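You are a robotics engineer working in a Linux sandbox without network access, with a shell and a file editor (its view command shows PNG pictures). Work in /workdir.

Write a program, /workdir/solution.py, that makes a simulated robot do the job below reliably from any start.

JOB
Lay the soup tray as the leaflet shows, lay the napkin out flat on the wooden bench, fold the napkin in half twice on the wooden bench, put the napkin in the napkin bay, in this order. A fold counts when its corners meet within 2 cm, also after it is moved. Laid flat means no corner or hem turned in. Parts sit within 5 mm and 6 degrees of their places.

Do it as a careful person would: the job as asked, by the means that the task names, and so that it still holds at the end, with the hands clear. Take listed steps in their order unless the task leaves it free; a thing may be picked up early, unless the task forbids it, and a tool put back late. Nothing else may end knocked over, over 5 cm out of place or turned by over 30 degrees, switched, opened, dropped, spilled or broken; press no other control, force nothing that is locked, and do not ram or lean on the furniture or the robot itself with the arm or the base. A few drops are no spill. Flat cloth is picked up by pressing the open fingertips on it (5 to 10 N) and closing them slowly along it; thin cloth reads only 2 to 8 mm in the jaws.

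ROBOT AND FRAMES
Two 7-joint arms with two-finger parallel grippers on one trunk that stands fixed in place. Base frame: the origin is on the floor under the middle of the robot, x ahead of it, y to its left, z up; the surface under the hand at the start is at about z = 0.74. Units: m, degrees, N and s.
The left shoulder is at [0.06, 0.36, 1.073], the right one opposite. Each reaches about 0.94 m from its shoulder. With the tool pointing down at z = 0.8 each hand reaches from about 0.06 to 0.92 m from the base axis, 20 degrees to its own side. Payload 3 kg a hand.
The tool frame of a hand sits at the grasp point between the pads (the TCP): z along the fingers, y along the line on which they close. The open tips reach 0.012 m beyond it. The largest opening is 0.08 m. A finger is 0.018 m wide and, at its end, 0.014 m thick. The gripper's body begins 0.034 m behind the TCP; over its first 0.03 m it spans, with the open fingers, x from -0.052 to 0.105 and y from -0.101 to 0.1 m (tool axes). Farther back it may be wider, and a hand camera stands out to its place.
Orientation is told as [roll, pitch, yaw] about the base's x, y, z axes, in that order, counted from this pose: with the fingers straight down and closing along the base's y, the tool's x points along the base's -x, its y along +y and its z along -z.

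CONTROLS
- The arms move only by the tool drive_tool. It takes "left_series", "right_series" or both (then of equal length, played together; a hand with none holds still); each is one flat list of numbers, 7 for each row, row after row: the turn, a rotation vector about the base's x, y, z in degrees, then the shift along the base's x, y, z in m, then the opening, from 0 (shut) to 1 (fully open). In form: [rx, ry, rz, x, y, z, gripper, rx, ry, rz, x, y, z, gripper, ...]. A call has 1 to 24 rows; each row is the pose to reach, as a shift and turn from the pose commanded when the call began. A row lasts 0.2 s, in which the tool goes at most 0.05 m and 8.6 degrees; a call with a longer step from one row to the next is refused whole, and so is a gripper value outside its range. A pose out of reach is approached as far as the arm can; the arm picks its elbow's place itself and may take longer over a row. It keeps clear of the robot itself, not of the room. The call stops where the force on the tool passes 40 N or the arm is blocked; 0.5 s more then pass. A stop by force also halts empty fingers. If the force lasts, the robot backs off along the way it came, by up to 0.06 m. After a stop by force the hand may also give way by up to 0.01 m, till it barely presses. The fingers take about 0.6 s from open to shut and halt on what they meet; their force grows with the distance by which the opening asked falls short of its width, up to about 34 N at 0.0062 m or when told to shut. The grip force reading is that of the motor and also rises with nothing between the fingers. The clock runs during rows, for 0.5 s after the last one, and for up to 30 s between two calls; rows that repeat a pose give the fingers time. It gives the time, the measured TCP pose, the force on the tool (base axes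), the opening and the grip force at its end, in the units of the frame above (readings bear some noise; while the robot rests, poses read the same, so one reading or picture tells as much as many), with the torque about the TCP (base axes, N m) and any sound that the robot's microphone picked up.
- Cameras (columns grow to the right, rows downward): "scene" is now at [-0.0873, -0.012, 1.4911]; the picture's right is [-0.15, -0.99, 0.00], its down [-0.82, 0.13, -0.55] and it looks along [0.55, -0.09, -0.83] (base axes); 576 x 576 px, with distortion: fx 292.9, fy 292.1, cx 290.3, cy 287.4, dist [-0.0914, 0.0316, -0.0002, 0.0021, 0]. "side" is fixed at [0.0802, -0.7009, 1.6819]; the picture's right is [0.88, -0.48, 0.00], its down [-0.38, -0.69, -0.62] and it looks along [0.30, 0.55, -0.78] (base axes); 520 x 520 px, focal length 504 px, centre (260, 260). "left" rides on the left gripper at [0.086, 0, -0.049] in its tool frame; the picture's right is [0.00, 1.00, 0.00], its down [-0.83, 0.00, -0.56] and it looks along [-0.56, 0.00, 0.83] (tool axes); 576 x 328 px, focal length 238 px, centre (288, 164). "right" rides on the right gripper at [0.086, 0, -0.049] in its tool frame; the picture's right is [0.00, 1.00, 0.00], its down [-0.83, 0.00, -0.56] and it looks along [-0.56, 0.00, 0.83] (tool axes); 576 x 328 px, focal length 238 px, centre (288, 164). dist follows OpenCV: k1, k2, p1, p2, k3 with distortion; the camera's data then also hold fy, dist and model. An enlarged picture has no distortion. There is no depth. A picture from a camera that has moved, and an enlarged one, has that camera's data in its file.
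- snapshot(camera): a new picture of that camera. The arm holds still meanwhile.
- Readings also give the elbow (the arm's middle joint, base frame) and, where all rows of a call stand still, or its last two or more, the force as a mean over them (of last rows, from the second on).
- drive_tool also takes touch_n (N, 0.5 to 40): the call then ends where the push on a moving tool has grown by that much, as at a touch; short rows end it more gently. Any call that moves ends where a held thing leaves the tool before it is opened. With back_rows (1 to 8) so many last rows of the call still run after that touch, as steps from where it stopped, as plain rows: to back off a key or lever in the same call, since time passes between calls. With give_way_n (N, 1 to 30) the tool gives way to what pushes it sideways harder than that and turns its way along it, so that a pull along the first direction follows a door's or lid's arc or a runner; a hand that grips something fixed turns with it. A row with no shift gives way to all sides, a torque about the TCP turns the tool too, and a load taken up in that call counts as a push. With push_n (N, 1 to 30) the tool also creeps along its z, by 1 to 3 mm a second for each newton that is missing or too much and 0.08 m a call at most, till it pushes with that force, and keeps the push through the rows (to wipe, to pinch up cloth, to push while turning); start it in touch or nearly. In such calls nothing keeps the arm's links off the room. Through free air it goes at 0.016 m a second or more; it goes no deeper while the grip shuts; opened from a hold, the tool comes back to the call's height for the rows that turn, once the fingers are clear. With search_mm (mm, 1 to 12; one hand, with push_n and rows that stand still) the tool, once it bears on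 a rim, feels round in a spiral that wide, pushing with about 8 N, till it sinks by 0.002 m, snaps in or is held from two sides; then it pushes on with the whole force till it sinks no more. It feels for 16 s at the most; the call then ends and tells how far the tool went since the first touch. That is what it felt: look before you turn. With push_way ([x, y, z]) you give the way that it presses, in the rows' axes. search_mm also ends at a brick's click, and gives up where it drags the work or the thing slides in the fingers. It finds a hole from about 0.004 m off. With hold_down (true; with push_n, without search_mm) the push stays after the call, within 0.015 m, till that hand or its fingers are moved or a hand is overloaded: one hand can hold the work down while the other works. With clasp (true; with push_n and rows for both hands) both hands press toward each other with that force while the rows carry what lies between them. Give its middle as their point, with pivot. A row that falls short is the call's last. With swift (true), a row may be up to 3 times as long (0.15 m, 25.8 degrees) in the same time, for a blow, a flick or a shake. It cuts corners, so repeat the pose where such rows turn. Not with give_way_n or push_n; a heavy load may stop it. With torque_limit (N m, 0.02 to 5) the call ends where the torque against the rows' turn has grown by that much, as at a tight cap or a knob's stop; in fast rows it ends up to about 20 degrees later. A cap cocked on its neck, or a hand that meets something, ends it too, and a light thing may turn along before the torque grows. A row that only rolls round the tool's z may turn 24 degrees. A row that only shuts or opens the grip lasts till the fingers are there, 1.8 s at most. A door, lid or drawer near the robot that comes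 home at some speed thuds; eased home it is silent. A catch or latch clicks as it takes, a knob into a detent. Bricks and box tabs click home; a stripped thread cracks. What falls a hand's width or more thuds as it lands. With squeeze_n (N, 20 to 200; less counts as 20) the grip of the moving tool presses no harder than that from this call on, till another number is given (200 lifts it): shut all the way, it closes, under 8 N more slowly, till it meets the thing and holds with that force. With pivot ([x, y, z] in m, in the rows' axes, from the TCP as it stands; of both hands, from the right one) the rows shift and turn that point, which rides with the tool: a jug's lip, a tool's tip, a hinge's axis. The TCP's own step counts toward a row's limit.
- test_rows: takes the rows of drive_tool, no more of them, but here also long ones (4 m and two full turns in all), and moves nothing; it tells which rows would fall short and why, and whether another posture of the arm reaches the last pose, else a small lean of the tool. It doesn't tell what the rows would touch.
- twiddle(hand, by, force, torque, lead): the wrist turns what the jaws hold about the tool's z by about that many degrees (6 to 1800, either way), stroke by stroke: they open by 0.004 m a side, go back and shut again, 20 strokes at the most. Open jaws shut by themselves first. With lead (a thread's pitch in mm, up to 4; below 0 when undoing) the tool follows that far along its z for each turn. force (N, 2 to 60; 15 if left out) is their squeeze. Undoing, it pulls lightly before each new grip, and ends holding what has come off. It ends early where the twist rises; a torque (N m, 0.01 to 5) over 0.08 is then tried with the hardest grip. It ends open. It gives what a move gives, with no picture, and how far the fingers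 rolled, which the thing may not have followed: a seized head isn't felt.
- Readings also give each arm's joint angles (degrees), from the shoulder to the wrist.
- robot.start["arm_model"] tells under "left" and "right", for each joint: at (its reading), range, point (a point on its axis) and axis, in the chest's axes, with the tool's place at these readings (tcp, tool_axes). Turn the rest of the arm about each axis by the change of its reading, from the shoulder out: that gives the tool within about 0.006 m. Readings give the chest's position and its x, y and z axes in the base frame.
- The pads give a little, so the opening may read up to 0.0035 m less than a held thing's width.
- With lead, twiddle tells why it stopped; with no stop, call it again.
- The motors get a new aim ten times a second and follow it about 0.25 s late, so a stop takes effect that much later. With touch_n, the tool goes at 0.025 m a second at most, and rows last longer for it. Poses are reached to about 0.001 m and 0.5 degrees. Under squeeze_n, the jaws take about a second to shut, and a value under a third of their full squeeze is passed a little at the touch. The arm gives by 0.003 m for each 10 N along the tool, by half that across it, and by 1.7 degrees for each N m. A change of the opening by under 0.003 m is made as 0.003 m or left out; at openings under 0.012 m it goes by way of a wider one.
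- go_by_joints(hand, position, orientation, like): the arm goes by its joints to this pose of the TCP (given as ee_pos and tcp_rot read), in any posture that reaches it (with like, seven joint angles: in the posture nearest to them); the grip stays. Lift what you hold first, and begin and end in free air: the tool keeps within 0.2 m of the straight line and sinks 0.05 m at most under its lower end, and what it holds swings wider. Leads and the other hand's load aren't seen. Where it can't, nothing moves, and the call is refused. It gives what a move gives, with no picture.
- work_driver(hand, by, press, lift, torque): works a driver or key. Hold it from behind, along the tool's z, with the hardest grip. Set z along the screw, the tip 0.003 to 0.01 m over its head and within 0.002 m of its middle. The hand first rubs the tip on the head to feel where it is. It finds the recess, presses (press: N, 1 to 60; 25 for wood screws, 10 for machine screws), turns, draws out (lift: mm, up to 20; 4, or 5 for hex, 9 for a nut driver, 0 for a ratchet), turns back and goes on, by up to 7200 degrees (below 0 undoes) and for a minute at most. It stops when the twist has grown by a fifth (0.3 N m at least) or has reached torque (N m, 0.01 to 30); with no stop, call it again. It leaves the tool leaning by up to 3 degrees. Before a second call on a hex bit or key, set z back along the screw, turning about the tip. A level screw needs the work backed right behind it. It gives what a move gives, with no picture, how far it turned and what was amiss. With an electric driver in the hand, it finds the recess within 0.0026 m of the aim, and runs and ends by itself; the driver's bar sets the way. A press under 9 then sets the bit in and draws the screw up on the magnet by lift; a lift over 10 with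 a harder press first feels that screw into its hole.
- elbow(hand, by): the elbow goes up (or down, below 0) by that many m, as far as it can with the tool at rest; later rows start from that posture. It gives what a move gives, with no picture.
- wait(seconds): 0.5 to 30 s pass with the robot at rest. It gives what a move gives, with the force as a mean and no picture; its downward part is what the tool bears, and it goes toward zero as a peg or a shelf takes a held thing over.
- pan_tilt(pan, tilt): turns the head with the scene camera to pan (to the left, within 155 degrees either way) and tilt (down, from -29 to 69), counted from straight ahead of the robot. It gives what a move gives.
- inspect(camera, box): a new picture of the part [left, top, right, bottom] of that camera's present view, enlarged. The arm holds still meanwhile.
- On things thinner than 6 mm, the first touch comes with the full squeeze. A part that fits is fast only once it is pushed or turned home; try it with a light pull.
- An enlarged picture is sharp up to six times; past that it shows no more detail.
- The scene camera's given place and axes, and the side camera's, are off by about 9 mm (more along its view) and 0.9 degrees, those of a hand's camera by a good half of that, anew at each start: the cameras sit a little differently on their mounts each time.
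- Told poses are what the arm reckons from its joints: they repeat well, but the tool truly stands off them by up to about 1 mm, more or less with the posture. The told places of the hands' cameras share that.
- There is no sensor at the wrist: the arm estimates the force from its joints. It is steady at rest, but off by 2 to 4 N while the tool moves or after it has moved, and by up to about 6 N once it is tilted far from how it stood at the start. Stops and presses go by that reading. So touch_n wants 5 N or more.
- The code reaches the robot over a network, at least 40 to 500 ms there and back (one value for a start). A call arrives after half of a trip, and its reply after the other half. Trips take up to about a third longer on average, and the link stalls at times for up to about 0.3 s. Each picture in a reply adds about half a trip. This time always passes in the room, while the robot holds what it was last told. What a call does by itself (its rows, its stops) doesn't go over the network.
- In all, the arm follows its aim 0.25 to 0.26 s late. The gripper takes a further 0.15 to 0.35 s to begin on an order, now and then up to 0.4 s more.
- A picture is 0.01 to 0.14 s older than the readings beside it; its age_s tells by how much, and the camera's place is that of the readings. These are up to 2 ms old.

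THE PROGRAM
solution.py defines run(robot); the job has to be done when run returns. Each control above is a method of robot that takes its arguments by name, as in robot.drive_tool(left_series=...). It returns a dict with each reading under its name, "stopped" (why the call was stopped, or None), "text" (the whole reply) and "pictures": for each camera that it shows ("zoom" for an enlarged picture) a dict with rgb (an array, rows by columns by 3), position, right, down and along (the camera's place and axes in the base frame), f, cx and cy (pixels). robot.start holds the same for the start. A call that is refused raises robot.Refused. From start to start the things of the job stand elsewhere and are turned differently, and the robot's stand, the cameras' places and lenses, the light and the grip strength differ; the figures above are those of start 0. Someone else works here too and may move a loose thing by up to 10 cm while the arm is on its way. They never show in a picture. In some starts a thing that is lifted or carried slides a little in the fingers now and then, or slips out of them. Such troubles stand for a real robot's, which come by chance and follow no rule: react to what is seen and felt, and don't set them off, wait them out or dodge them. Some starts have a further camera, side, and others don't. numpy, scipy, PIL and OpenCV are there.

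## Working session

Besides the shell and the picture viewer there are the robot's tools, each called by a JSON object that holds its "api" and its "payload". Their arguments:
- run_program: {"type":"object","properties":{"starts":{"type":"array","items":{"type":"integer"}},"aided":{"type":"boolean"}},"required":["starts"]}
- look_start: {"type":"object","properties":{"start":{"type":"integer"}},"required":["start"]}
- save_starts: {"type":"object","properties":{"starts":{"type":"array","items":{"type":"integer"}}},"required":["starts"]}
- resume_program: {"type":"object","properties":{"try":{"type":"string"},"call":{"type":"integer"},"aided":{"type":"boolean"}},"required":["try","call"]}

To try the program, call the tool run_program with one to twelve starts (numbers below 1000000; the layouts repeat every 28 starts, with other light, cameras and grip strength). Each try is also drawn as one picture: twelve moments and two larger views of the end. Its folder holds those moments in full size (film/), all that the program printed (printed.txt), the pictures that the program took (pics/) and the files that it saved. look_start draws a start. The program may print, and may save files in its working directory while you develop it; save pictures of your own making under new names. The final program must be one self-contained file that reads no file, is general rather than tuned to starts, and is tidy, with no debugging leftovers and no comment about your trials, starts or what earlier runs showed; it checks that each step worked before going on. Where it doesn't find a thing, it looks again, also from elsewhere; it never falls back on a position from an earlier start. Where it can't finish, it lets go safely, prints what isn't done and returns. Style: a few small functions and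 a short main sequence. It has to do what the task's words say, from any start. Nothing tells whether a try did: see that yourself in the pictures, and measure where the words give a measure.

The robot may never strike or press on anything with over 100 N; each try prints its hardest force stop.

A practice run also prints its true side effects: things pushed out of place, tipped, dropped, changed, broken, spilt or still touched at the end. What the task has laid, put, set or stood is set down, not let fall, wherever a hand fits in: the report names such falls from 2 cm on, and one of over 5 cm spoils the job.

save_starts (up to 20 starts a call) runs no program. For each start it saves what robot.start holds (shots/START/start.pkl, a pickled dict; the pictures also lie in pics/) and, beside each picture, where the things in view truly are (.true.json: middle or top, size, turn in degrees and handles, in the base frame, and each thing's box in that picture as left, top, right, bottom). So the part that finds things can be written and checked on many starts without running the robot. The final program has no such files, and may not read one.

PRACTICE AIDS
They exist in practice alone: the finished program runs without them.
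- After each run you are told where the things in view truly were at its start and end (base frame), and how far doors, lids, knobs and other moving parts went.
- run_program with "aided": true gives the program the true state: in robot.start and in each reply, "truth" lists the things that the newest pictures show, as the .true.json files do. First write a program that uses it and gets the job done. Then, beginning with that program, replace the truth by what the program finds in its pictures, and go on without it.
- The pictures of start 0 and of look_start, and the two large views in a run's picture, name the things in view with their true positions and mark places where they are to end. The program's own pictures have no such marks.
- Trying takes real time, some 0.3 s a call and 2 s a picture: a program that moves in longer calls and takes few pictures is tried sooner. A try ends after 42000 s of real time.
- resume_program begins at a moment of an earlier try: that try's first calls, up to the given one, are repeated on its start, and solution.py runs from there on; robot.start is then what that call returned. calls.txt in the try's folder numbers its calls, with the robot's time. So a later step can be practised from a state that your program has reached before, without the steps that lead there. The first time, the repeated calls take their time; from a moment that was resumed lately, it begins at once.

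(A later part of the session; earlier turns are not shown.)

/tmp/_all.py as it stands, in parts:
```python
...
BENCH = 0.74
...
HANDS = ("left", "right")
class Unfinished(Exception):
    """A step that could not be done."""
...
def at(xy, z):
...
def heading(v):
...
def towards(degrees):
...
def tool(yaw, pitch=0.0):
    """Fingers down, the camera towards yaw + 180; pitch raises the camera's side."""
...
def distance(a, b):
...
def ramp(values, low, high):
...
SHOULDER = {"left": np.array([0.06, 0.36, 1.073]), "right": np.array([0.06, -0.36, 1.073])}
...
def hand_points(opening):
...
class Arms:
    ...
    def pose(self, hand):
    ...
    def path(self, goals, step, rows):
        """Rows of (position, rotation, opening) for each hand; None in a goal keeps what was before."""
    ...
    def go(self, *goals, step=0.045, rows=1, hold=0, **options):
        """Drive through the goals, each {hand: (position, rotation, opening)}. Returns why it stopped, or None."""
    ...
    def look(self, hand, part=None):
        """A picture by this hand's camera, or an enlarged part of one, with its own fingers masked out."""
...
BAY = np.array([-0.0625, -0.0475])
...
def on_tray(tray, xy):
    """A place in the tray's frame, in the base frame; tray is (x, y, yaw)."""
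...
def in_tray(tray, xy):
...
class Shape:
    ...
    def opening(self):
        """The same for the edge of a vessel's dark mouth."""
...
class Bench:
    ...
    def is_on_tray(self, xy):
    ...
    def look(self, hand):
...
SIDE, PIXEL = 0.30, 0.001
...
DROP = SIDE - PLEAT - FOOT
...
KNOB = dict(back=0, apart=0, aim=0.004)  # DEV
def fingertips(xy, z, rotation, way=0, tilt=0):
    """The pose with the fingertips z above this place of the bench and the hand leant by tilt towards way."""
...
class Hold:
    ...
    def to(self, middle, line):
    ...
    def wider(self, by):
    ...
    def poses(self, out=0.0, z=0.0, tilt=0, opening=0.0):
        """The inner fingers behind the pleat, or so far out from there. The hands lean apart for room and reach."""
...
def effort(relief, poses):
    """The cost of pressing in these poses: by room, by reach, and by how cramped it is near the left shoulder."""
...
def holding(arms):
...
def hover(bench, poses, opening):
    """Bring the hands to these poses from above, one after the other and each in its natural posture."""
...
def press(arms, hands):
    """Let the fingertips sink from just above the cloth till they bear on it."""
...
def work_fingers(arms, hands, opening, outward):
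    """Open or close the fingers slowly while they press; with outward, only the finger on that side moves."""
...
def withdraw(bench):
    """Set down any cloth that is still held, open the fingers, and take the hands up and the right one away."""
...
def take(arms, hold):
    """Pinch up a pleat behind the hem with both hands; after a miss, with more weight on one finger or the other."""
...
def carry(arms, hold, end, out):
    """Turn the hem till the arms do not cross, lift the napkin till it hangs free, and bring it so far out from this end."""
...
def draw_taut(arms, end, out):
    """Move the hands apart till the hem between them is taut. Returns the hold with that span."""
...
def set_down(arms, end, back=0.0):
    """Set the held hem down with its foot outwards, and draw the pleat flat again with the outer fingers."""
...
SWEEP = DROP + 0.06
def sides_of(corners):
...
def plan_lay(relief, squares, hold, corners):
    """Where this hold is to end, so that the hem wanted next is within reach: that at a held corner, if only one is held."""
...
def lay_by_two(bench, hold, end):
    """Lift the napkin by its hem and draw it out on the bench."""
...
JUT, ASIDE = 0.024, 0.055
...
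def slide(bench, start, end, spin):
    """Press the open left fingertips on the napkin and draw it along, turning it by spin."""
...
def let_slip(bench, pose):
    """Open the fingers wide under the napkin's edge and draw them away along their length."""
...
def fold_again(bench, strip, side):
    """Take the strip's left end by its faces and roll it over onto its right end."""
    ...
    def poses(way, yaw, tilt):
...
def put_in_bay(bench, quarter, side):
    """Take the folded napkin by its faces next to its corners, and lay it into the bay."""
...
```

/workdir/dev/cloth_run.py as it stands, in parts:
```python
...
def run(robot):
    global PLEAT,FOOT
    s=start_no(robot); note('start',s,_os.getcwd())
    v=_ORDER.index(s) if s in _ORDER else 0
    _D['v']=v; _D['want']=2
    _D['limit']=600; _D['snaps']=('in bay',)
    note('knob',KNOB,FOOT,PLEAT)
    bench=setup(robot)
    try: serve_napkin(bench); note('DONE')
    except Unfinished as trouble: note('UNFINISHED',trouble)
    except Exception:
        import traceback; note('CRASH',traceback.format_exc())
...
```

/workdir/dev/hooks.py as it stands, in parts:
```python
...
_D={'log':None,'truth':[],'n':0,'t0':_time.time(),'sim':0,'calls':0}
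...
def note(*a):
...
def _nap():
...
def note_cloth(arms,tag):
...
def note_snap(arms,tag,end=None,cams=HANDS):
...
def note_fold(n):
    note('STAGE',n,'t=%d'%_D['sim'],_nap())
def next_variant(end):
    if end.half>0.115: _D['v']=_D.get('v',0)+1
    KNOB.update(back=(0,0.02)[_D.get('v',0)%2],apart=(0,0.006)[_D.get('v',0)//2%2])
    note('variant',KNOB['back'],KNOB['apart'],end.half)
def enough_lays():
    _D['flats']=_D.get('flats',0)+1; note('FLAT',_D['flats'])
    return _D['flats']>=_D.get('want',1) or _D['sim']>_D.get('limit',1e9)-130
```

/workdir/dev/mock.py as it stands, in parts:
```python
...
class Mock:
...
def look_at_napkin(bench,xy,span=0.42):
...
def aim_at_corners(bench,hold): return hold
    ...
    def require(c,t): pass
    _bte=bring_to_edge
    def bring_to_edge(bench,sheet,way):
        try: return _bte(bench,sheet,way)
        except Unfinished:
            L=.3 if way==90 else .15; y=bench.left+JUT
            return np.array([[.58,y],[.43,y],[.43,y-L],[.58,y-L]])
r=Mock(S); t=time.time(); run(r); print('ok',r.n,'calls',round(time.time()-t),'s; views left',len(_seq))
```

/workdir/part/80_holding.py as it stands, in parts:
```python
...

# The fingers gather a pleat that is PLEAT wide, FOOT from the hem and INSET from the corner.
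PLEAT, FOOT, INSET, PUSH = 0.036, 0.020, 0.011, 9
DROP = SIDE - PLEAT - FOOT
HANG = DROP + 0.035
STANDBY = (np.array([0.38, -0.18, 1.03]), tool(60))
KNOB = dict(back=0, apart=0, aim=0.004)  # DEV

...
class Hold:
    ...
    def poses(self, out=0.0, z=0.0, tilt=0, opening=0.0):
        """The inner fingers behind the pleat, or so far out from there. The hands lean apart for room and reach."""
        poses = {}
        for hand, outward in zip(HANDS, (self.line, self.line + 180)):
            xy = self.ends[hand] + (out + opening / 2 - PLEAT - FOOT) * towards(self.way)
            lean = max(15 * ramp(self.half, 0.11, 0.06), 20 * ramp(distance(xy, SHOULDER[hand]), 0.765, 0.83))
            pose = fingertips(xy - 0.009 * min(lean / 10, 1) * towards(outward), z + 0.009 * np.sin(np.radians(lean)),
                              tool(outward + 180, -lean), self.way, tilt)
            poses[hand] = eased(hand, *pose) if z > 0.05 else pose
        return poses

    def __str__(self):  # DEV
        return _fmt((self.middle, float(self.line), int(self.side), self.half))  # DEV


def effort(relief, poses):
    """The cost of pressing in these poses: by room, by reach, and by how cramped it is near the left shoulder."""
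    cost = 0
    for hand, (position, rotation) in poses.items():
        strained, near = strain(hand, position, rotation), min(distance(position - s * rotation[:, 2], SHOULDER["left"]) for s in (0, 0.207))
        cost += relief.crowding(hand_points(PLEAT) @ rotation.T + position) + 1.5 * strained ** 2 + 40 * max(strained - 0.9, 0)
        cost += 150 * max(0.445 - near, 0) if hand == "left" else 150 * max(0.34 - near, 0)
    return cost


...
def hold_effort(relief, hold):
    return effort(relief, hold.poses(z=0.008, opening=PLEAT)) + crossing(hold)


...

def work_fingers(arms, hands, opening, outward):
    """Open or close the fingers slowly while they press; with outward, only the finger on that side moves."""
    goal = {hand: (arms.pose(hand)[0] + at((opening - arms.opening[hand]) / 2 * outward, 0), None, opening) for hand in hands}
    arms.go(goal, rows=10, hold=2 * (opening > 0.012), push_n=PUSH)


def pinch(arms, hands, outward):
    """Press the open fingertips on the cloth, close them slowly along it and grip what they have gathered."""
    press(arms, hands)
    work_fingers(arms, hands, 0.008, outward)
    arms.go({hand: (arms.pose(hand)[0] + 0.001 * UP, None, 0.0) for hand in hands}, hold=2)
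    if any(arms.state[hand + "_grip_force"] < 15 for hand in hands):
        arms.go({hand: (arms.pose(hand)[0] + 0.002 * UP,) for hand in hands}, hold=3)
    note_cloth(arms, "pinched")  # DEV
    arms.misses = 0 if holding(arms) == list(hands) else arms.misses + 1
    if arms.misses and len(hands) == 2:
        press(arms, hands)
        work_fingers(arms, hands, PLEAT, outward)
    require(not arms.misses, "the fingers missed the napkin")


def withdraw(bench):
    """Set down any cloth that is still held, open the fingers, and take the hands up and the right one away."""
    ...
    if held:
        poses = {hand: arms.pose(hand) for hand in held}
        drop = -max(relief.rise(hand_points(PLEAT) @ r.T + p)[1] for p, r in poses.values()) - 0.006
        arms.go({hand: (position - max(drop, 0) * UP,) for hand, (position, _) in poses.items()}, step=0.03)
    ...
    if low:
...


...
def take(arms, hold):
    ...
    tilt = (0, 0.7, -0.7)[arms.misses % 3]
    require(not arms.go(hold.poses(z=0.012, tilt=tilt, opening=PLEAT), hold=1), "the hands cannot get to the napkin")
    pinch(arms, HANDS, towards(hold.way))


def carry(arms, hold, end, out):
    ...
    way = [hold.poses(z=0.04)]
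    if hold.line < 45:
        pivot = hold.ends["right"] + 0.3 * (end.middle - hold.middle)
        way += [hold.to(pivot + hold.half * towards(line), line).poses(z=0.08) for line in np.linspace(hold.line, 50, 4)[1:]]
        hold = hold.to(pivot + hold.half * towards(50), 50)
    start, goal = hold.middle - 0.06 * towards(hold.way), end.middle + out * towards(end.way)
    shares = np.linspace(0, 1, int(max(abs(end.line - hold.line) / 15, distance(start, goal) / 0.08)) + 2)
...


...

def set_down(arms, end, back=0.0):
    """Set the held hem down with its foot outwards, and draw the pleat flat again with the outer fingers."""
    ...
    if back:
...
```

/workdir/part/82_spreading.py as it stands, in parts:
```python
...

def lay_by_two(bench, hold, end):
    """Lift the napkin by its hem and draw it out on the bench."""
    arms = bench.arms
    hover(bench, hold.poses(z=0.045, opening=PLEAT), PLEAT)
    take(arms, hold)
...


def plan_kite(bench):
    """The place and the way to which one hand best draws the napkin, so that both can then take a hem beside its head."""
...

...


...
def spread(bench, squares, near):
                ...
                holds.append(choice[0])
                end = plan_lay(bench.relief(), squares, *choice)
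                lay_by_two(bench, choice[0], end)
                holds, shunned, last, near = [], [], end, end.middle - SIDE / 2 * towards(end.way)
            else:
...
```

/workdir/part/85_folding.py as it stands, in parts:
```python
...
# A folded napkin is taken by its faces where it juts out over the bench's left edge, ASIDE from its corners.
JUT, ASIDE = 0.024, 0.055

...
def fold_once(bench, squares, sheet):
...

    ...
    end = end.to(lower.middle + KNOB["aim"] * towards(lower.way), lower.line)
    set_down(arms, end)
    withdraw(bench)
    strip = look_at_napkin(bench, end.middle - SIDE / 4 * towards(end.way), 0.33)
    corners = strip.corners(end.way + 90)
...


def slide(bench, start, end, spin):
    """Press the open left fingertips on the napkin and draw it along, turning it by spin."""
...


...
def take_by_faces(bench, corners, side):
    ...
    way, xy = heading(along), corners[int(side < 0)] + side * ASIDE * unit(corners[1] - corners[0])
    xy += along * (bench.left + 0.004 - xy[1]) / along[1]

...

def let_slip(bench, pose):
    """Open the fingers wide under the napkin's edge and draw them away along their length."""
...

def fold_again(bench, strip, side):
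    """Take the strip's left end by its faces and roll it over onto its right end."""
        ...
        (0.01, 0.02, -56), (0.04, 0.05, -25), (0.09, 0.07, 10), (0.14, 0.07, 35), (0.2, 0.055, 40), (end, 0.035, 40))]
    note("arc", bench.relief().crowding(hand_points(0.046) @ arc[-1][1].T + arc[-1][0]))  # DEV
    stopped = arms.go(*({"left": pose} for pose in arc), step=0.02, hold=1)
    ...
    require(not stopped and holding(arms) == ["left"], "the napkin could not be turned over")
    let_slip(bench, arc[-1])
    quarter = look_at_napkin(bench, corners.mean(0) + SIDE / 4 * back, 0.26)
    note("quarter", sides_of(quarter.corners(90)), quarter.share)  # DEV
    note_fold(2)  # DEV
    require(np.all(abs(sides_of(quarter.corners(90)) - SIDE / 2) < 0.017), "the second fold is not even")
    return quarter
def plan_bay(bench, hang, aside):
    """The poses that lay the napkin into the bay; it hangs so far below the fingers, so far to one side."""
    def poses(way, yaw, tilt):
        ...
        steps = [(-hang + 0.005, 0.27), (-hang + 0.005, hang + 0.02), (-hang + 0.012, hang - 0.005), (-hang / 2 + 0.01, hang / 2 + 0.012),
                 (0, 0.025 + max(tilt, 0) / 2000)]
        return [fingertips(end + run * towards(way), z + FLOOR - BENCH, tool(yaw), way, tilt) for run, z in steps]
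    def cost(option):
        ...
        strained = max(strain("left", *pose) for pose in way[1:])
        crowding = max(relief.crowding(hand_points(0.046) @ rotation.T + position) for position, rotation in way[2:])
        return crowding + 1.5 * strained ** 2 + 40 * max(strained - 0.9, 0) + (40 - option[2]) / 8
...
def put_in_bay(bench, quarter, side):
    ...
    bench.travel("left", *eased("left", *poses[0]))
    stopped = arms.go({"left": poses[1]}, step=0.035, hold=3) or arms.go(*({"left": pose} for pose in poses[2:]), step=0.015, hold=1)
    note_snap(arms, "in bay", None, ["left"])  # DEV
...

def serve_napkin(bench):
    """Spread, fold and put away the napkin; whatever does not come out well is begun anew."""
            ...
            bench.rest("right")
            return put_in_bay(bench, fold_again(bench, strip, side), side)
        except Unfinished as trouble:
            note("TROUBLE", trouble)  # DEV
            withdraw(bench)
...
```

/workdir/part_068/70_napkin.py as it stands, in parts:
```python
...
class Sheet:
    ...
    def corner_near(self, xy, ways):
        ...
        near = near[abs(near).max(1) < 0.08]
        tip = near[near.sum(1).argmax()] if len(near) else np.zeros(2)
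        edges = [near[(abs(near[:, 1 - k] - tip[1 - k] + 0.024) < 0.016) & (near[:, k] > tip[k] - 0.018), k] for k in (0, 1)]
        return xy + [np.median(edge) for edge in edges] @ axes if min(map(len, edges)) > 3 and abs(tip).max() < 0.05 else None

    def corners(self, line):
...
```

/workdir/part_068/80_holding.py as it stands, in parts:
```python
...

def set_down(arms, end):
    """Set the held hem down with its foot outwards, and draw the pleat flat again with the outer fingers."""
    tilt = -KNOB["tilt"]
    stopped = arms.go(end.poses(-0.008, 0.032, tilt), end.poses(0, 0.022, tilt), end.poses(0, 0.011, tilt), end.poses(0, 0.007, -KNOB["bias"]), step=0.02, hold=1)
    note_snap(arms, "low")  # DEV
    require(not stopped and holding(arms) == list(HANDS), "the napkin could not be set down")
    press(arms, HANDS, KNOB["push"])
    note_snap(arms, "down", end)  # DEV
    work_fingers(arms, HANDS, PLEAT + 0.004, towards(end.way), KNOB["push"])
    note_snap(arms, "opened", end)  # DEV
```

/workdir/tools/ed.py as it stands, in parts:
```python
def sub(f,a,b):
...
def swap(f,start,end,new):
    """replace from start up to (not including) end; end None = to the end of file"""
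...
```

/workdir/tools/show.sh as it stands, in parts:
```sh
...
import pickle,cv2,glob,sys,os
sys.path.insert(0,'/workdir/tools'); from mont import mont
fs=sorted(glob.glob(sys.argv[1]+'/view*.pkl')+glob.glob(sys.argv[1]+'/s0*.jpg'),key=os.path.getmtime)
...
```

```bash
cd /workdir && cat part/60_laying.py part/20_views.py; cat build.py; cat dev/t19.py dev/t20.py
```

```text
# ---------------------------------------------------------------- laying the tray

# The width of what the pads hold of each piece, and where they may hold it: how high above the foot, how far off the axis.
WIDTHS = {"coaster": 0.058, "stand": 0.007, "bowl": 0.007, "lid": 0.026, "dish": 0.051, "shaker": 0.034, "tumbler": 0.055}
HOLDS = {"coaster": [(0.0135, 0), (0.016, 0)], "stand": [(0.021, 0.0415), (0.021, -0.0415)], "bowl": [(0.053, 0.048), (0.053, -0.048)],
         "lid": [(0.036, 0)], "dish": [(0.028, 0)], "shaker": [(0.030, 0), (0.020, 0)], "tumbler": [(0.055, 0), (0.040, 0)]}
BOWL_WALL_SLOPE = 5
# The leaflet's steps: the piece, the ring that it goes in or over, and the height of its foot above the tray's floor.
LAYING = [("coaster", "coaster", 0), ("stand", "stand", 0), ("bowl", "stand", 0.0045), ("lid", "stand", 0.0605),
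          ("dish", "dish 1", 0), ("dish", "dish 2", 0), ("dish", "dish 3", 0), ("shaker", "shaker", 0), ("tumbler", "coaster", 0.010)]


def place_of(bench, step):
    """The piece as it is to stand: over its ring, drawn a little towards what it stands on."""
    kind, ring, height = step
    middle = on_tray(bench.tray, RINGS[ring])
    below = [p.middle[:2] for p in bench.pieces if p.kind != kind and p.lowest() < FLOOR + height and distance(p.middle, middle) < 0.005]
    return Piece(kind, at(np.mean([middle] + below[-1:], axis=0), FLOOR + height + SHAPES[kind].height / 2))


def is_in_place(piece, place):
    return piece.kind == place.kind and np.linalg.norm(piece.middle - place.middle) < 0.004 and piece.tilt() < 4.5


def grip_pose(piece, hold, lean, spin):
    """The tool's pose with its pads on the piece, turned by spin round its axis and by lean round the closing line."""
    height, offset = hold
    level = piece.axes @ tool(spin)
    rotation = level @ turn([1, 0, 0], np.sign(offset) * BOWL_WALL_SLOPE * (piece.kind == "bowl")) @ turn([0, 1, 0], lean)
    return piece.level(height) + offset * level[:, 1] - 0.005 * rotation[:, 2], rotation


def best_spin(relief, piece, hold, lean, play):
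    """The cost, pose and opening of the best way round to hold the piece like this."""
    best = (np.inf, None, None)
    for spin in range(0, 360, 6):
        position, rotation = grip_pose(piece, hold, lean, spin)
        slope, steep = abs(angle(rotation[:, 1], UP) - 90), angle(rotation[:, 2], -UP)
        if slope < 20 and steep < 52:
            effort = max(strain("right", position + height * UP, rotation) for height in (0, 0.02))
            for gap in play:
                opening = min(WIDTHS[piece.kind] + gap, FULLY_OPEN)
                cost = relief.crowding(hand_points(opening) @ rotation.T + position) + (play[0] - gap) / 0.008
                cost += 2 * effort ** 2 + 20 * (effort > 1) + slope / 8 + (steep / 30) ** 2
                cost += abs(np.subtract(*yaw_and_lean("right", position, rotation)[:2])) / 300
                best = min(best, (cost, (position, rotation), opening), key=lambda option: option[0])
    return best


def plan_move(bench, piece, places, leans):
    """The cheapest way to take the piece to one of these (cost, place): cost, grip, opening, place and last pose."""
    relief, holds, best = bench.relief(without=piece), HOLDS[piece.kind], (40,)
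    grips = [(*best_spin(relief, piece, hold, lean, (0.018, 0.010)), hold, lean) for hold in holds for lean in leans]
    for cost, grip, opening, hold, lean in sorted(grips, key=lambda option: option[0]):
        cost += hold[0] != holds[0][0]
        for extra, place in places:
            if cost + extra < best[0]:
                more, pose, _ = best_spin(relief, place, hold, lean, (0.009,))
                best = min(best, (cost + extra + more, grip, opening, place, pose), key=lambda plan: plan[0])
    return best


def spare_places(bench, piece):
    """Free places, each with its cost, where the piece can be stood up, stood up all but a little, or laid down anew."""
    relief, places = bench.relief(without=piece), []
    for spot in [*bench.vacated, at(on_tray(bench.tray, BAY), FLOOR)]:
        axes = [(0, UP)] + [(tip / 6, turn(at(towards(a), 0), tip) @ UP) for tip in (8, 16) for a in range(0, 360, 45)]
        axes += [(13, turn(UP, a) @ piece.axis) for a in range(0, 360, 45) if distance(piece.middle, spot) > 0.05]
        for cost, axis in axes:
            place = Piece(piece.kind, spot, axis)
            place = Piece(piece.kind, spot + (spot[2] - place.lowest()) * UP, axis)
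            if relief.rise(place.skin() + 0.005 * UP)[2] < 0:
                places.append((cost, place))
    return sorted(places, key=lambda option: option[0])


def choose_move(bench, piece, place):
    plan = plan_move(bench, piece, [(0, place)], range(-36, 37, 6) if piece.tilt() > 30 else (0, -12, 12, -24, 24))
    if plan[0] > 12:
        plan = min(plan, plan_move(bench, piece, spare_places(bench, piece), range(-132, 133, 12)), key=lambda plan: plan[0])
    note("plan", piece.kind, plan[0], plan[1:] and (plan[1][0], yaw_and_lean("right", *plan[1]), plan[2], plan[3].middle, plan[3].tilt(), yaw_and_lean("right", *plan[4])))  # DEV
    if plan[0] > 24:
        raise Unfinished(f"there is no room to take hold of the {piece.kind}")
    return plan[1:]


def close_view(bench, piece, rotation):
    """Look at the piece from close by, with the hand turned as for the grip."""
    yaw = yaw_and_lean("right", piece.middle, rotation)[0]
    span = 0.13 + piece.shape.radius
    poses = [viewpoint(piece.middle, span, yaw, slant) for slant in (25, 15, 35, 5, 45)]
    relief = bench.relief()
    pose = min(poses, key=lambda pose: max(stretch("right", *pose), 0.75) + relief.crowding(hand_points(FULLY_OPEN) @ pose[1].T + pose[0]))
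    lift = max(0, relief.rise(hand_points(FULLY_OPEN) @ pose[1].T + pose[0])[-1] + 0.016)
    bench.travel("right", pose[0] + lift * UP, pose[1], FULLY_OPEN)
    return bench.arms.look("right")


def descend(arms, hand, position, rotation, beyond=0.0):
    """Go gently down to this pose, or till something is touched. Returns how far above it the tool stopped."""
    arms.go({hand: (position - beyond * UP, rotation)}, step=0.002 if beyond else 0.005, touch_n=7)
    return arms.pose(hand)[0][2] - position[2]


def has_hold(arms, kind):
    return abs(arms.width("right") - WIDTHS[kind] + 0.001) < min(0.006, 0.6 * WIDTHS[kind])


def let_go(arms, opening):
    """Open the fingers and draw them up clear of the piece."""
    position, rotation = arms.pose("right")
    arms.go({"right": (position, rotation, opening)}, rows=2, hold=2)
    arms.go({"right": (position + 0.025 * unit(UP - (UP @ rotation[:, 1]) * rotation[:, 1]), rotation)}, step=0.015)


def pick(bench, piece, grip, opening):
    """Take hold of the piece, and tell whether that worked."""
    arms, (position, rotation) = bench.arms, grip
    way_in = unit(UP - (UP @ rotation[:, 1]) * rotation[:, 1])
    depth = (piece.skin() @ way_in).max() - position @ way_in + 0.02
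    bench.travel("right", *eased("right", position + (depth + 0.015) * way_in, rotation), opening)
    arms.go({"right": (position + 0.02 * way_in, rotation, opening)}, step=0.02, touch_n=8)
    if not arms.is_at("right", position + 0.02 * way_in, rotation) or descend(arms, "right", position, rotation) > 0.005:
        let_go(arms, opening)
        return False
    held = piece.within(position + rotation @ ((arms.pose("right")[0] - position) @ rotation * [1, 0, 1]), rotation)
    arms.go({"right": (None, None, WIDTHS[piece.kind] + 0.004)})
    arms.shut(["right"])
    note("gripped", piece.kind, arms.width("right"), arms.state["right_grip_force"])  # DEV
    if not has_hold(arms, piece.kind):
        let_go(arms, opening)
        return False
    bench.pieces.remove(piece)
    bench.held = held
    if piece.kind == "lid" and piece.tilt() < 1 and not bench.is_on_tray(piece.middle):
        bench.vacated.append(piece.level(0))
    return True


def pose_for(held, place, rotation):
    """The tool's pose, turned about like this, that has the held piece in this place."""
    rotation = swing(rotation @ held.axis, place.axis) @ rotation
    return place.middle - rotation @ held.middle, rotation


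def put(bench, place, rotation):
    """Carry the held piece to its place, by the tray as seen on arrival, and set it down.

    Returns the piece as it should stand now, or None if it was lost, and whether it went all the way down.
    """
    arms, held, goes_on_tray = bench.arms, bench.held, bench.is_on_tray(place.middle)
    for _ in range(3):
        position, rotation = pose_for(held, place, rotation)
        bench.travel("right", *eased("right", position + 0.06 * UP, rotation))
        before = bench.tray
        if goes_on_tray and has_hold(arms, held.kind):
            bench.follow_tray(bench.look("right"))
            place = moved_with(place, before, bench.tray)
        if not has_hold(arms, held.kind):
            bench.held = None
            return None, False
        if distance(before, bench.tray) < 0.01:
            break
    position, rotation = pose_for(held, place, rotation)
    arms.go({"right": (position + 0.025 * UP, rotation)}, step=0.02, hold=1, touch_n=8)
    short = descend(arms, "right", position, rotation, 0.004)
    note("set down", held.kind, short, arms.pose("right")[0] - position)  # DEV
    bench.held, lost = None, not has_hold(arms, held.kind)
    let_go(arms, min(WIDTHS[held.kind] + 0.009, FULLY_OPEN))
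    if 1 < place.tilt() < 30:
        return Piece(place.kind, at(place.level(0), place.lowest() + place.shape.height / 2)), False
    return place, abs(short) < 0.0025 and place.tilt() < 1 and not lost


def move_piece(bench, piece, place):
    """One try at taking the piece to its place. Afterwards the bench knows where it is."""
    grip, *_ = choose_move(bench, piece, place)
    piece = bench.refresh(piece, close_view(bench, piece, grip[1]))
    if not piece:
        return
    grip, opening, target, (_, rotation) = choose_move(bench, piece, place)
    if not pick(bench, piece, grip, opening):
        return bench.measure(piece)
    placed, seated = put(bench, target, rotation)
    if not placed:
        return bench.find_pieces((bench.arms.pose("right")[0] + piece.middle) / 2)
    bench.pieces.append(placed)
    seen = seated and bench.seen_again(placed, close_view(bench, placed, rotation))
    if seen and distance(seen.middle, placed.middle) < 0.003:
        bench.pieces[-1] = seen
    else:
        bench.measure(placed)


def lay_piece(bench, step):
    """One step of the leaflet, tried till the piece is seen in its place."""
    def nearest():
        earlier = [place_of(bench, other) for other in LAYING[:LAYING.index(step)] if other[0] == step[0]]
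        loose = [p for p in bench.pieces if p.kind == step[0] and all(distance(p.middle, q.middle) > 0.015 for q in earlier)]
        return min(loose, key=lambda piece: distance(piece.middle, place_of(bench, step).middle))

    for tries in itertools.count():
        if is_in_place(nearest(), place_of(bench, step)):
            return
        if tries == 10:
            raise Unfinished(f"the {step[0]} could not be put in its place")
        bench.check_pieces(bench.view("right", nearest().middle, 0.33, 20, 5), [p for p in bench.pieces if not bench.is_on_tray(p.middle)])
        move_piece(bench, nearest(), place_of(bench, step))


def lay_tray(bench):
    for step in LAYING:
        lay_piece(bench, step)


# ---------------------------------------------------------------- pictures

class View:
    """A picture and its camera; mount is the camera's offset (turn, shift) in its own axes.

    tint holds log(red / green) and log(green / blue) less those of the bench's wood, light the log brightness.
    """

    def __init__(self, picture, mount=np.zeros(6), wood=(0.22, 0.35)):
        self.picture = picture
        self.rgb = picture["rgb"].astype(np.float32)
        self.smooth = cv2.GaussianBlur(self.rgb, (0, 0), 0.7)
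        self.told = Rot.from_matrix([picture[k] for k in ("right", "down", "along")]).as_matrix()
        self.free = np.ones(self.rgb.shape[:2], np.uint8)
        logs = np.log(cv2.GaussianBlur(self.rgb, (0, 0), 1.0) + 6)
        self.tint = logs[..., :2] - logs[..., 1:] - wood
        self.light = logs.mean(2) - np.percentile(logs.mean(2), 70)
        self.remount(mount)

    def remount(self, mount):
        self.eye = self.picture["position"] + mount[3:] @ self.told
        self.axes = Rot.from_rotvec(-mount[:3]).as_matrix() @ self.told

    def project(self, points):
        q = (points - self.eye) @ self.axes.T
        return q[..., :2] / np.maximum(q[..., 2:], 1e-3) * self.picture["f"] + [self.picture["cx"], self.picture["cy"]]

    def sample(self, image, pixels):
        """The image's values at these pixels, zero outside the picture."""
        flat = (pixels - 0.5).astype(np.float32).reshape(-1, pixels.shape[-2] if pixels.ndim > 2 else 1, 2)
        return cv2.remap(image, flat, None, cv2.INTER_LINEAR).reshape(pixels.shape[:-1] + image.shape[2:])

    def sees(self, points):
        return self.sample(self.free, self.project(points)) > 0

    def cover(self, points, grow=0):
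        """The pixels within the points' hull, grown by so many pixels."""
        mask = np.zeros_like(self.free)
        points = points[(points - self.eye) @ self.axes[2] > 0.015]
        if len(points):
            hull = cv2.convexHull(np.int32(np.clip(self.project(points), -4000, 4000)))
            cv2.fillConvexPoly(mask, hull, 1)
            if grow:
                cv2.polylines(mask, [hull], True, 1, 2 * grow)
        return mask

    def without(self, pieces):
        """The same view with these pieces masked out."""
        view = copy.copy(self)
        for piece in pieces:
            view.free = view.free & ~self.cover(piece.skin(), 2)
        return view

    def scale(self, points):
        """Pixels for each metre at these points."""
        return self.picture["f"] / np.maximum((points - self.eye) @ self.axes[2], 0.02)


class Edges:
    """Where a model's edges show in a view, sought along their normals within reach (m)."""

    def __init__(self, view, points, tangents, outward, reach, contrast):
        pixels = view.project(points)
        along = unit(view.project(points + 1e-4 * tangents) - pixels)
        normal = along[:, ::-1] * [1, -1]
        normal *= np.sign(((view.project(points + 1e-4 * outward) - pixels) * normal).sum(1) + 1e-12)[:, None]
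        span = max(1.5, reach * np.median(view.scale(points)))
        steps = np.linspace(-span, span, 2 * int(min(3 * span, 24)) + 1)
        line = pixels[:, None] + steps[:, None] * normal[:, None]
        gap = max(0.8, span / 12) * normal[:, None]
        step = contrast(view.sample(view.smooth, line - gap), view.sample(view.smooth, line + gap))
        best = np.clip((step * (1 - 0.4 * (steps / span) ** 2)).argmax(1), 1, len(steps) - 2)
        before, peak, after = (step[np.arange(len(best)), best + k] for k in (-1, 0, 1))
        summit = np.clip((after - before) / (2 * np.maximum(2 * peak - before - after, 1e-6)), -1, 1)
        self.view, self.normal = view, normal
        self.found = pixels + (steps[best] + summit * (steps[1] - steps[0]))[:, None] * normal
        self.shown = view.sample(view.free, line[:, [0, -1]]).all(1)
        self.weight = np.clip(peak, 0, 1) * self.shown

    def misses(self, points):
        """How far, in pixels, the points lie from the edges that were found."""
        return ((self.view.project(points) - self.found) * self.normal).sum(1)


def darker_inside(inner, outer):
    return (outer - inner).sum(-1) / 45


def much_darker_inside(inner, outer):
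    return np.log((outer.sum(-1) + 25) / (inner.sum(-1) + 25)) / 0.3


def any_change(inner, outer):
    change = np.log((outer + 50) / (inner + 50))
    light = change.mean(-1, keepdims=True)
    return np.sqrt((light[..., 0] / 0.1) ** 2 + (((change - light) / 0.04) ** 2).sum(-1))
"""python build.py [final] [extra.py]: join part/*.py into solution.py"""
import glob,sys
src=''.join(open(f).read() for f in sorted(glob.glob('/workdir/part/*.py')))
if 'final' in sys.argv: src=''.join(l for l in src.splitlines(True) if not l.rstrip().endswith('# DEV'))
else:
    src+=open('/workdir/dev/hooks.py').read()
    for f in sys.argv[1:]: src+='\n\n'+open(f).read()
compile(src,'solution.py','exec'); open('/workdir/solution.py','w').write(src); print(len(src.splitlines()),'lines')
import sys,re,glob
rows=[]
for d in sorted(glob.glob('/workdir/runs/%s_start*'%sys.argv[1]),key=lambda d:int(d.split('start')[-1])):
    L=open(d+'/log.txt').read().splitlines()
    for i,l in enumerate(L):
        if l.startswith('variant') and float(l.split()[3])>0.128:
            ch=[x for x in L[:i] if x.startswith('choice')][-1]; en=[x for x in L[:i] if x.startswith('ends')][-1]
            pin=[x for x in L[:i] if x.startswith('  pinched')][-1]
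            off=[x for x in L[i:i+30] if x.startswith('  OFF')][:1]
            nx=[x for x in L[i:] if x.startswith(' sheet')][:1]
            side=re.search(r'\] (\S+) (\S+) ',en)
            rows.append((l.split()[1:3],d.split('start')[-1],l.split()[3],'L%s s%s'%(side[1],side[2]),pin.split(')')[0][10:],off and off[0][6:],nx and nx[0].split()[1]+' '+nx[0].split()[3]))
for r in sorted(rows,key=lambda r:r[0]): print(*r)
import sys,re,glob,numpy as np
from scipy.spatial.transform import Rotation as Rot
DOWN=np.diag([-1.,1,-1])
def parse(l):
    out={}
    for m in re.finditer(r'\(([lr]) \[(.*?)\] \[(.*?)\] err (\S+) \[(.*?)\] (\S+) (\S+)\)',l):
        out[m[1]]=(np.array(m[2].split(),float),Rot.from_euler('xyz',np.array(m[3].split(),float),degrees=True).as_matrix()@DOWN,np.array(m[5].split(),float),float(m[6]),float(m[7]))
    return out
for d in sorted(glob.glob('/workdir/runs/%s_start*'%sys.argv[1]),key=lambda d:int(d.split('start')[-1])):
    L=open(d+'/log.txt').read().splitlines()
    for i,l in enumerate(L):
        if l.startswith('  opened'):
            prev=[x for x in L[:i] if x.startswith(('variant','fold 1'))][-1]
            if prev.startswith('variant') and (float(prev.split()[3])<0.128 or float(prev.split()[1])>0): continue
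            en=[x for x in L[:i] if x.startswith(('ends','fold 1'))][-1]
            line,side=map(float,re.findall(r'\] (\S+) (\S+) ',en)[-1]); way=np.radians(line+90*side); w=np.array([np.cos(way),np.sin(way),0])
            gos=[parse(x) for x in L[:i] if x.startswith('  go')][-2:]
            nx=[x for x in L[i:] if x.startswith(' sheet')][0]
            s=''
            for h in 'lr':
                s+=' | '+h
                for g in gos:
                    p,R,f,wd,gf=g[h]; y=R[:,1]*np.sign(R[:,1]@w)
                    s+=' z%.1f t%+.2f F%4.1f Fo%+4.1f'%((p[2]+0.012*R[2,2]-.74)*1000,np.degrees(np.arcsin(y[2])),f[2],f@w)
                s+=' ln%d'%np.degrees(np.arcsin(abs(R[2,0])))
            print(d.split('start')[-1].rjust(2),prev[:4],'L%d s%+d'%(line,side),s,L[i+1][6:].replace('(((','(').replace(')))',')').replace(')) ((','|'),nx.split()[1],nx.split()[3][:4],nx.split(' d ')[1].split(']')[0][1:19].replace(' ',''))
```

```bash
cd /workdir && cp -r part part_072 && cat tools/ed.py && python - <<'E'
import sys; sys.path.insert(0,'/workdir/tools')
from ed import sub,swap
# corner estimator
sub('70_napkin','''        edges = [near[(abs(near[:, 1 - k] - tip[1 - k] + 0.024) < 0.016) & (near[:, k] > tip[k] - 0.018), k] for k in (0, 1)]
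        return xy + [np.median(edge) for edge in edges] @ axes if min(map(len, edges)) > 3 and abs(tip).max() < 0.05 else None
''','''        return xy + near[np.linalg.norm(near - tip, axis=1) < 0.009].max(0) @ axes if abs(tip).max() < 0.05 else None
''')
sub('70_napkin','if len(near) else np.zeros(2)','if len(near) else np.ones(2)')
sub('80_holding','''# The fingers gather a pleat that is PLEAT wide, FOOT from the hem and INSET from the corner.
PLEAT, FOOT, INSET, PUSH = 0.036, 0.020, 0.011, 9
''','''# The fingers, opened by GAPE, gather a pleat that is PLEAT wide, FOOT from the hem and INSET from the corner.
GAPE, PLEAT, FOOT, INSET = 0.046, 0.038, 0.019, 0.011
PUSH, FIRM_PUSH = 9, 16
''')
sub('80_holding','KNOB = dict(back=0, apart=0, aim=0.004)  # DEV','KNOB = dict(two=1, aim=0.004)  # DEV')
sub('80_holding','''            lean = max(15 * ramp(self.half, 0.11, 0.06), 20 * ramp(distance(xy, SHOULDER[hand]), 0.765, 0.83))
''','''            lean = max(15 * ramp(self.half, 0.11, 0.06), 20 * ramp(distance(xy, SHOULDER[hand]), 0.765, 0.83),
                       22 * ramp(self.half, 0.125, 0.09) * ramp(self.line, 85, 60) * (z > 0.085))
''')
sub('80_holding','''    def __str__(self):  # DEV''','''    def astride(self, z, tilt=0):
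        """The open fingers over the place of the pleat."""
        return self.poses((PLEAT - GAPE) / 2, z, tilt, GAPE)

    def __str__(self):  # DEV''')
sub('80_holding','hand_points(PLEAT) @ rotation.T','hand_points(GAPE) @ rotation.T')
sub('80_holding','hand_points(PLEAT) @ r.T','hand_points(GAPE) @ r.T')
sub('80_holding','hold.poses(z=0.008, opening=PLEAT)','hold.astride(0.008)')
swap('80_holding','def work_fingers','def pinch','''def work_fingers(arms, hands, opening, outward, push=PUSH):
    """Open or close the fingers slowly while they press; with outward, only the finger on that side moves."""
    goal = {}
    for hand in hands:
        position, rotation = arms.pose(hand)
        goal[hand] = position + (opening - arms.opening[hand]) / 2 * (rotation[:2, 1] @ outward) * rotation[:, 1], None, opening
    arms.go(goal, rows=10, hold=2 * (opening > 0.012), push_n=push)


''')
sub('80_holding','work_fingers(arms, hands, PLEAT, outward)','work_fingers(arms, hands, GAPE, outward, FIRM_PUSH)')
sub('80_holding','hold.poses(z=0.012, tilt=tilt, opening=PLEAT)','hold.astride(0.012, tilt)')
sub('80_holding','''    if hold.line < 45:
        pivot = hold.ends["right"] + 0.3 * (end.middle - hold.middle)
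        way += [hold.to(pivot + hold.half * towards(line), line).poses(z=0.08) for line in np.linspace(hold.line, 50, 4)[1:]]
        hold = hold.to(pivot + hold.half * towards(50), 50)
''','''    if hold.line < 55:
        pivot = hold.ends["right"] + 0.3 * (end.middle - hold.middle)
        way += [hold.to(pivot + hold.half * towards(line), line).poses(z=0.09) for line in np.linspace(hold.line, 60, 4)[1:]]
        hold = hold.to(pivot + hold.half * towards(60), 60)
''')
swap('80_holding','def set_down',None,'''def set_down(arms, end):
    """Set the held hem down with its foot outwards, step back with the inner fingers, and draw the pleat flat with the outer ones."""
    way, outward = [(-0.008, 0.032, -20), (0, 0.022, -20), (0, 0.011, -20), (0, 0.007, 5 * KNOB["two"])], towards(end.way)
    stopped = arms.go(*(end.poses(*step) for step in way), step=0.02, hold=1)
    require(not stopped and holding(arms) == list(HANDS), "the napkin could not be set down")
    press(arms, HANDS)
    note_snap(arms, "down", end)  # DEV
    if not KNOB["two"]:  # DEV
        arms.go({hand: () for hand in HANDS}, rows=4, push_n=20)  # DEV
        work_fingers(arms, HANDS, PLEAT + 0.004, outward, 20)  # DEV
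        return note_snap(arms, "opened", end)  # DEV
    work_fingers(arms, HANDS, 0.036, -outward)
    note_snap(arms, "stepped", end)  # DEV
    level = {hand: (arms.pose(hand)[0] + at(0.001 * outward, -0.002), rotation) for hand, (_, rotation) in end.poses().items()}
    arms.go(level, rows=3, hold=3, push_n=FIRM_PUSH)
    work_fingers(arms, HANDS, 0.078, outward, FIRM_PUSH)
    note_snap(arms, "opened", end)  # DEV
''')
swap('82_spreading','def lay_by_two','def plan_kite','''def lay_by_two(bench, squares, hold, corners):
    """Lift the napkin by its hem and draw it out on the bench. Returns where that hem lies now."""
    arms, end = bench.arms, plan_lay(bench.relief(), squares, hold, corners)
    if len(corners) == 2 and hold.half > 0.125:
        hover(bench, hold.wider(-0.025).astride(0.08), GAPE)
        hold = aim_at_corners(bench, hold)
        end = hold.to(end.middle, end.line)
    else:
        hover(bench, hold.astride(0.045), GAPE)
    take(arms, hold)
    carry(arms, hold, end, -SWEEP)
    end = draw_taut(arms, end, -SWEEP)
    slope = [(0.015 - SWEEP, DROP - 0.005)] + [(-0.015 - 1.05 * (z - 0.02), z) for z in np.linspace(DROP - 0.02, 0.05, 4)]
    require(not arms.go(*(end.poses(*step) for step in slope), step=0.035), "the napkin could not be drawn out")
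    next_variant(end)  # DEV
    set_down(arms, end)
    return end


''')
sub('82_spreading','''                end = plan_lay(bench.relief(), squares, *choice)
                lay_by_two(bench, choice[0], end)
''','''                end = lay_by_two(bench, squares, *choice)
''')
sub('85_folding','JUT, ASIDE = 0.024, 0.055','JUT, ASIDE = 0.027, 0.047')
sub('85_folding','hover(bench, hold.poses(z=0.045, opening=PLEAT), PLEAT)','hover(bench, hold.wider(-0.025).astride(0.08), GAPE)')
sub('85_folding','''    set_down(arms, end)
    withdraw(bench)
''','''    KNOB["two"] = 1  # DEV
    set_down(arms, end)
    note_strip(bench, end)  # DEV
    withdraw(bench)
''')
sub('85_folding','bench.left + 0.004 - xy[1]','bench.left + 0.0025 - xy[1]')
swap('85_folding','def slide','def bring_to_edge','''def slide(bench, start, end, spin, yaw=0):
    """Press the open left fingertips on the napkin and draw it along, turning it by spin."""
    arms = bench.arms
    hover(bench, {"left": fingertips(start, 0.014 + 0.01 * bench.is_on_tray(start), tool(yaw - spin / 2))}, 0.05)
    press(arms, ["left"])
    z = arms.pose("left")[0][2]
    arms.go({"left": (at(end, z), tool(yaw + spin / 2))}, rows=int(max(distance(start, end) / 0.012, abs(spin) / 4)) + 1, hold=2, push_n=7)
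    withdraw(bench)


''')
swap('85_folding','def let_slip','def fold_again','''def let_slip(bench, pose, away):
    """Open the fingers wide under the napkin's edge and draw them away to that position."""
    bench.arms.go({"left": (*pose, GAPE)}, rows=4, hold=2)
    note_cloth(bench.arms, "open")  # DEV
    bench.arms.go({"left": (away, pose[1])}, step=0.012, hold=1)
    note_cloth(bench.arms, "away")  # DEV
    withdraw(bench)


''')
sub('85_folding','let_slip(bench, arc[-1])','let_slip(bench, arc[-1], arc[-1][0] - 0.03 * arc[-1][1][:, 2])')
sub('85_folding','hand_points(0.046) @ arc','hand_points(GAPE) @ arc')
sub('85_folding','hand_points(0.046) @ rotation','hand_points(GAPE) @ rotation')
sub('85_folding','''"""The poses that lay the napkin into the bay; it hangs''','''"""The poses that lay the napkin into the bay and leave it; it hangs''')
sub('85_folding','(0, 0.025 + max(tilt, 0) / 2000)]','(0, 0.025 + max(tilt, 0) / 2000), (0.045, 0.055)]')
swap('85_folding','    stopped = arms.go({"left": poses[1]}','def serve_napkin','''    stopped = arms.go({"left": poses[1]}, step=0.035, hold=3) or arms.go(*({"left": pose} for pose in poses[2:-1]), step=0.015, hold=1)
    note_snap(arms, "in bay", None, ["left"])  # DEV
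    require(not stopped and holding(arms) == ["left"], "the napkin could not be carried")
    let_slip(bench, poses[-2], poses[-1][0])


def settle_in_bay(bench):
    """See that the napkin lies folded within the bay; slide it in where it rests on a wall."""
    middle, relief = on_tray(bench.tray, BAY), bench.relief()
    for _ in range(4):
        sheet = look_at_napkin(bench, middle, 0.26)
        corners, reach = sheet.corners(bench.tray[2]), abs(in_tray(bench.tray, sheet.outline) - BAY).max()
        note("laid", sides_of(corners), reach)  # DEV
        note_fold(3)  # DEV
        note_quarter(bench, corners)  # DEV
        require(reach < 0.15 and np.all(abs(sides_of(corners) - SIDE / 2) < 0.02), "the napkin did not come to lie well in its bay")
        if reach < 0.098:
            return
        yaw = min(range(-120, 61, 15), key=lambda yaw: sum(effort(relief, {"left": fingertips(xy, 0.012, tool(yaw))}) for xy in (middle, sheet.middle)))
        slide(bench, corners.mean(0), middle, bench.tray[2] + (heading(corners[1] - corners[0] + corners[2] - corners[3]) - bench.tray[2] + 180) % 360 * -1 + 180 - bench.tray[2], yaw)
    raise Unfinished("the napkin is not in its bay")


''')
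sub('85_folding','''        slide(bench, corners.mean(0), middle, bench.tray[2] + (heading(corners[1] - corners[0] + corners[2] - corners[3]) - bench.tray[2] + 180) % 360 * -1 + 180 - bench.tray[2], yaw)
''','''        spin = (bench.tray[2] - heading(corners[1] - corners[0] + corners[2] - corners[3]) + 180) % 360 - 180
        slide(bench, corners.mean(0), middle, spin, yaw)
''')
sub('85_folding','''            return put_in_bay(bench, fold_again(bench, strip, side), side)
''','''            put_in_bay(bench, fold_again(bench, strip, side), side)
            return settle_in_bay(bench)
''')
sub('85_folding','''    note_fold(2)  # DEV
''','''    note_fold(2)  # DEV
''')
s=open('dev/hooks.py').read()
a=s.index('def next_variant'); b=s.index('def enough_lays')
s=s[:a]+'''def next_variant(end):
    if end.half>0.115: _D['v']=_D.get('v',0)+1
    KNOB.update(two=int(_D.get('v',0)%3>0))
    note('variant',KNOB['two'],0,end.half)
def note_strip(bench,end):
    if not _D.get('watch'): return
    arms=bench.arms
    arms.go({h:(at(arms.pose(h)[0],BENCH+0.06),) for h in HANDS})
    arms.go(end.wider(-0.025).astride(0.07),hold=1)
    for h in HANDS: bench.look(h)
    note('STRIPVIEWS',_D['n']-1,_D['n'],str(end),_nap())
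def note_quarter(bench,corners):
    pass
'''+s[b:]
open('dev/hooks.py','w').write(s)
E
sed -i "s/_D\['limit'\]=600; _D\['snaps'\]=('in bay',)/_D['limit']=620; _D['snaps']=('in bay',)/; s/^_ORDER=.*/_ORDER=[0,1,3,5,7,11,12,13,15,20,21,22]/" dev/cloth_run.py
python build.py dev/cloth_run.py && NOREQ=1 python dev/mock.py 060_start3 dev/cloth_run.py | tail -5 | cut -c1-250
```

```text
def sub(f,a,b):
    f='/workdir/part/'+f.replace('.py','')+'.py' if '/' not in f else f
    s=open(f).read(); assert s.count(a)==1,(f,a,s.count(a)); open(f,'w').write(s.replace(a,b))
def swap(f,start,end,new):
    """replace from start up to (not including) end; end None = to the end of file"""
    f='/workdir/part/'+f.replace('.py','')+'.py' if '/' not in f else f
    s=open(f).read(); assert s.count(start)==1,(f,start,s.count(start)); i=s.index(start); j=len(s) if end is None else s.index(end,i+1)
    open(f,'w').write(s[:i]+new+s[j:])
1986 lines
UNFINISHED the napkin could not be laid flat
ok 550 calls 40 s; views left 1
```

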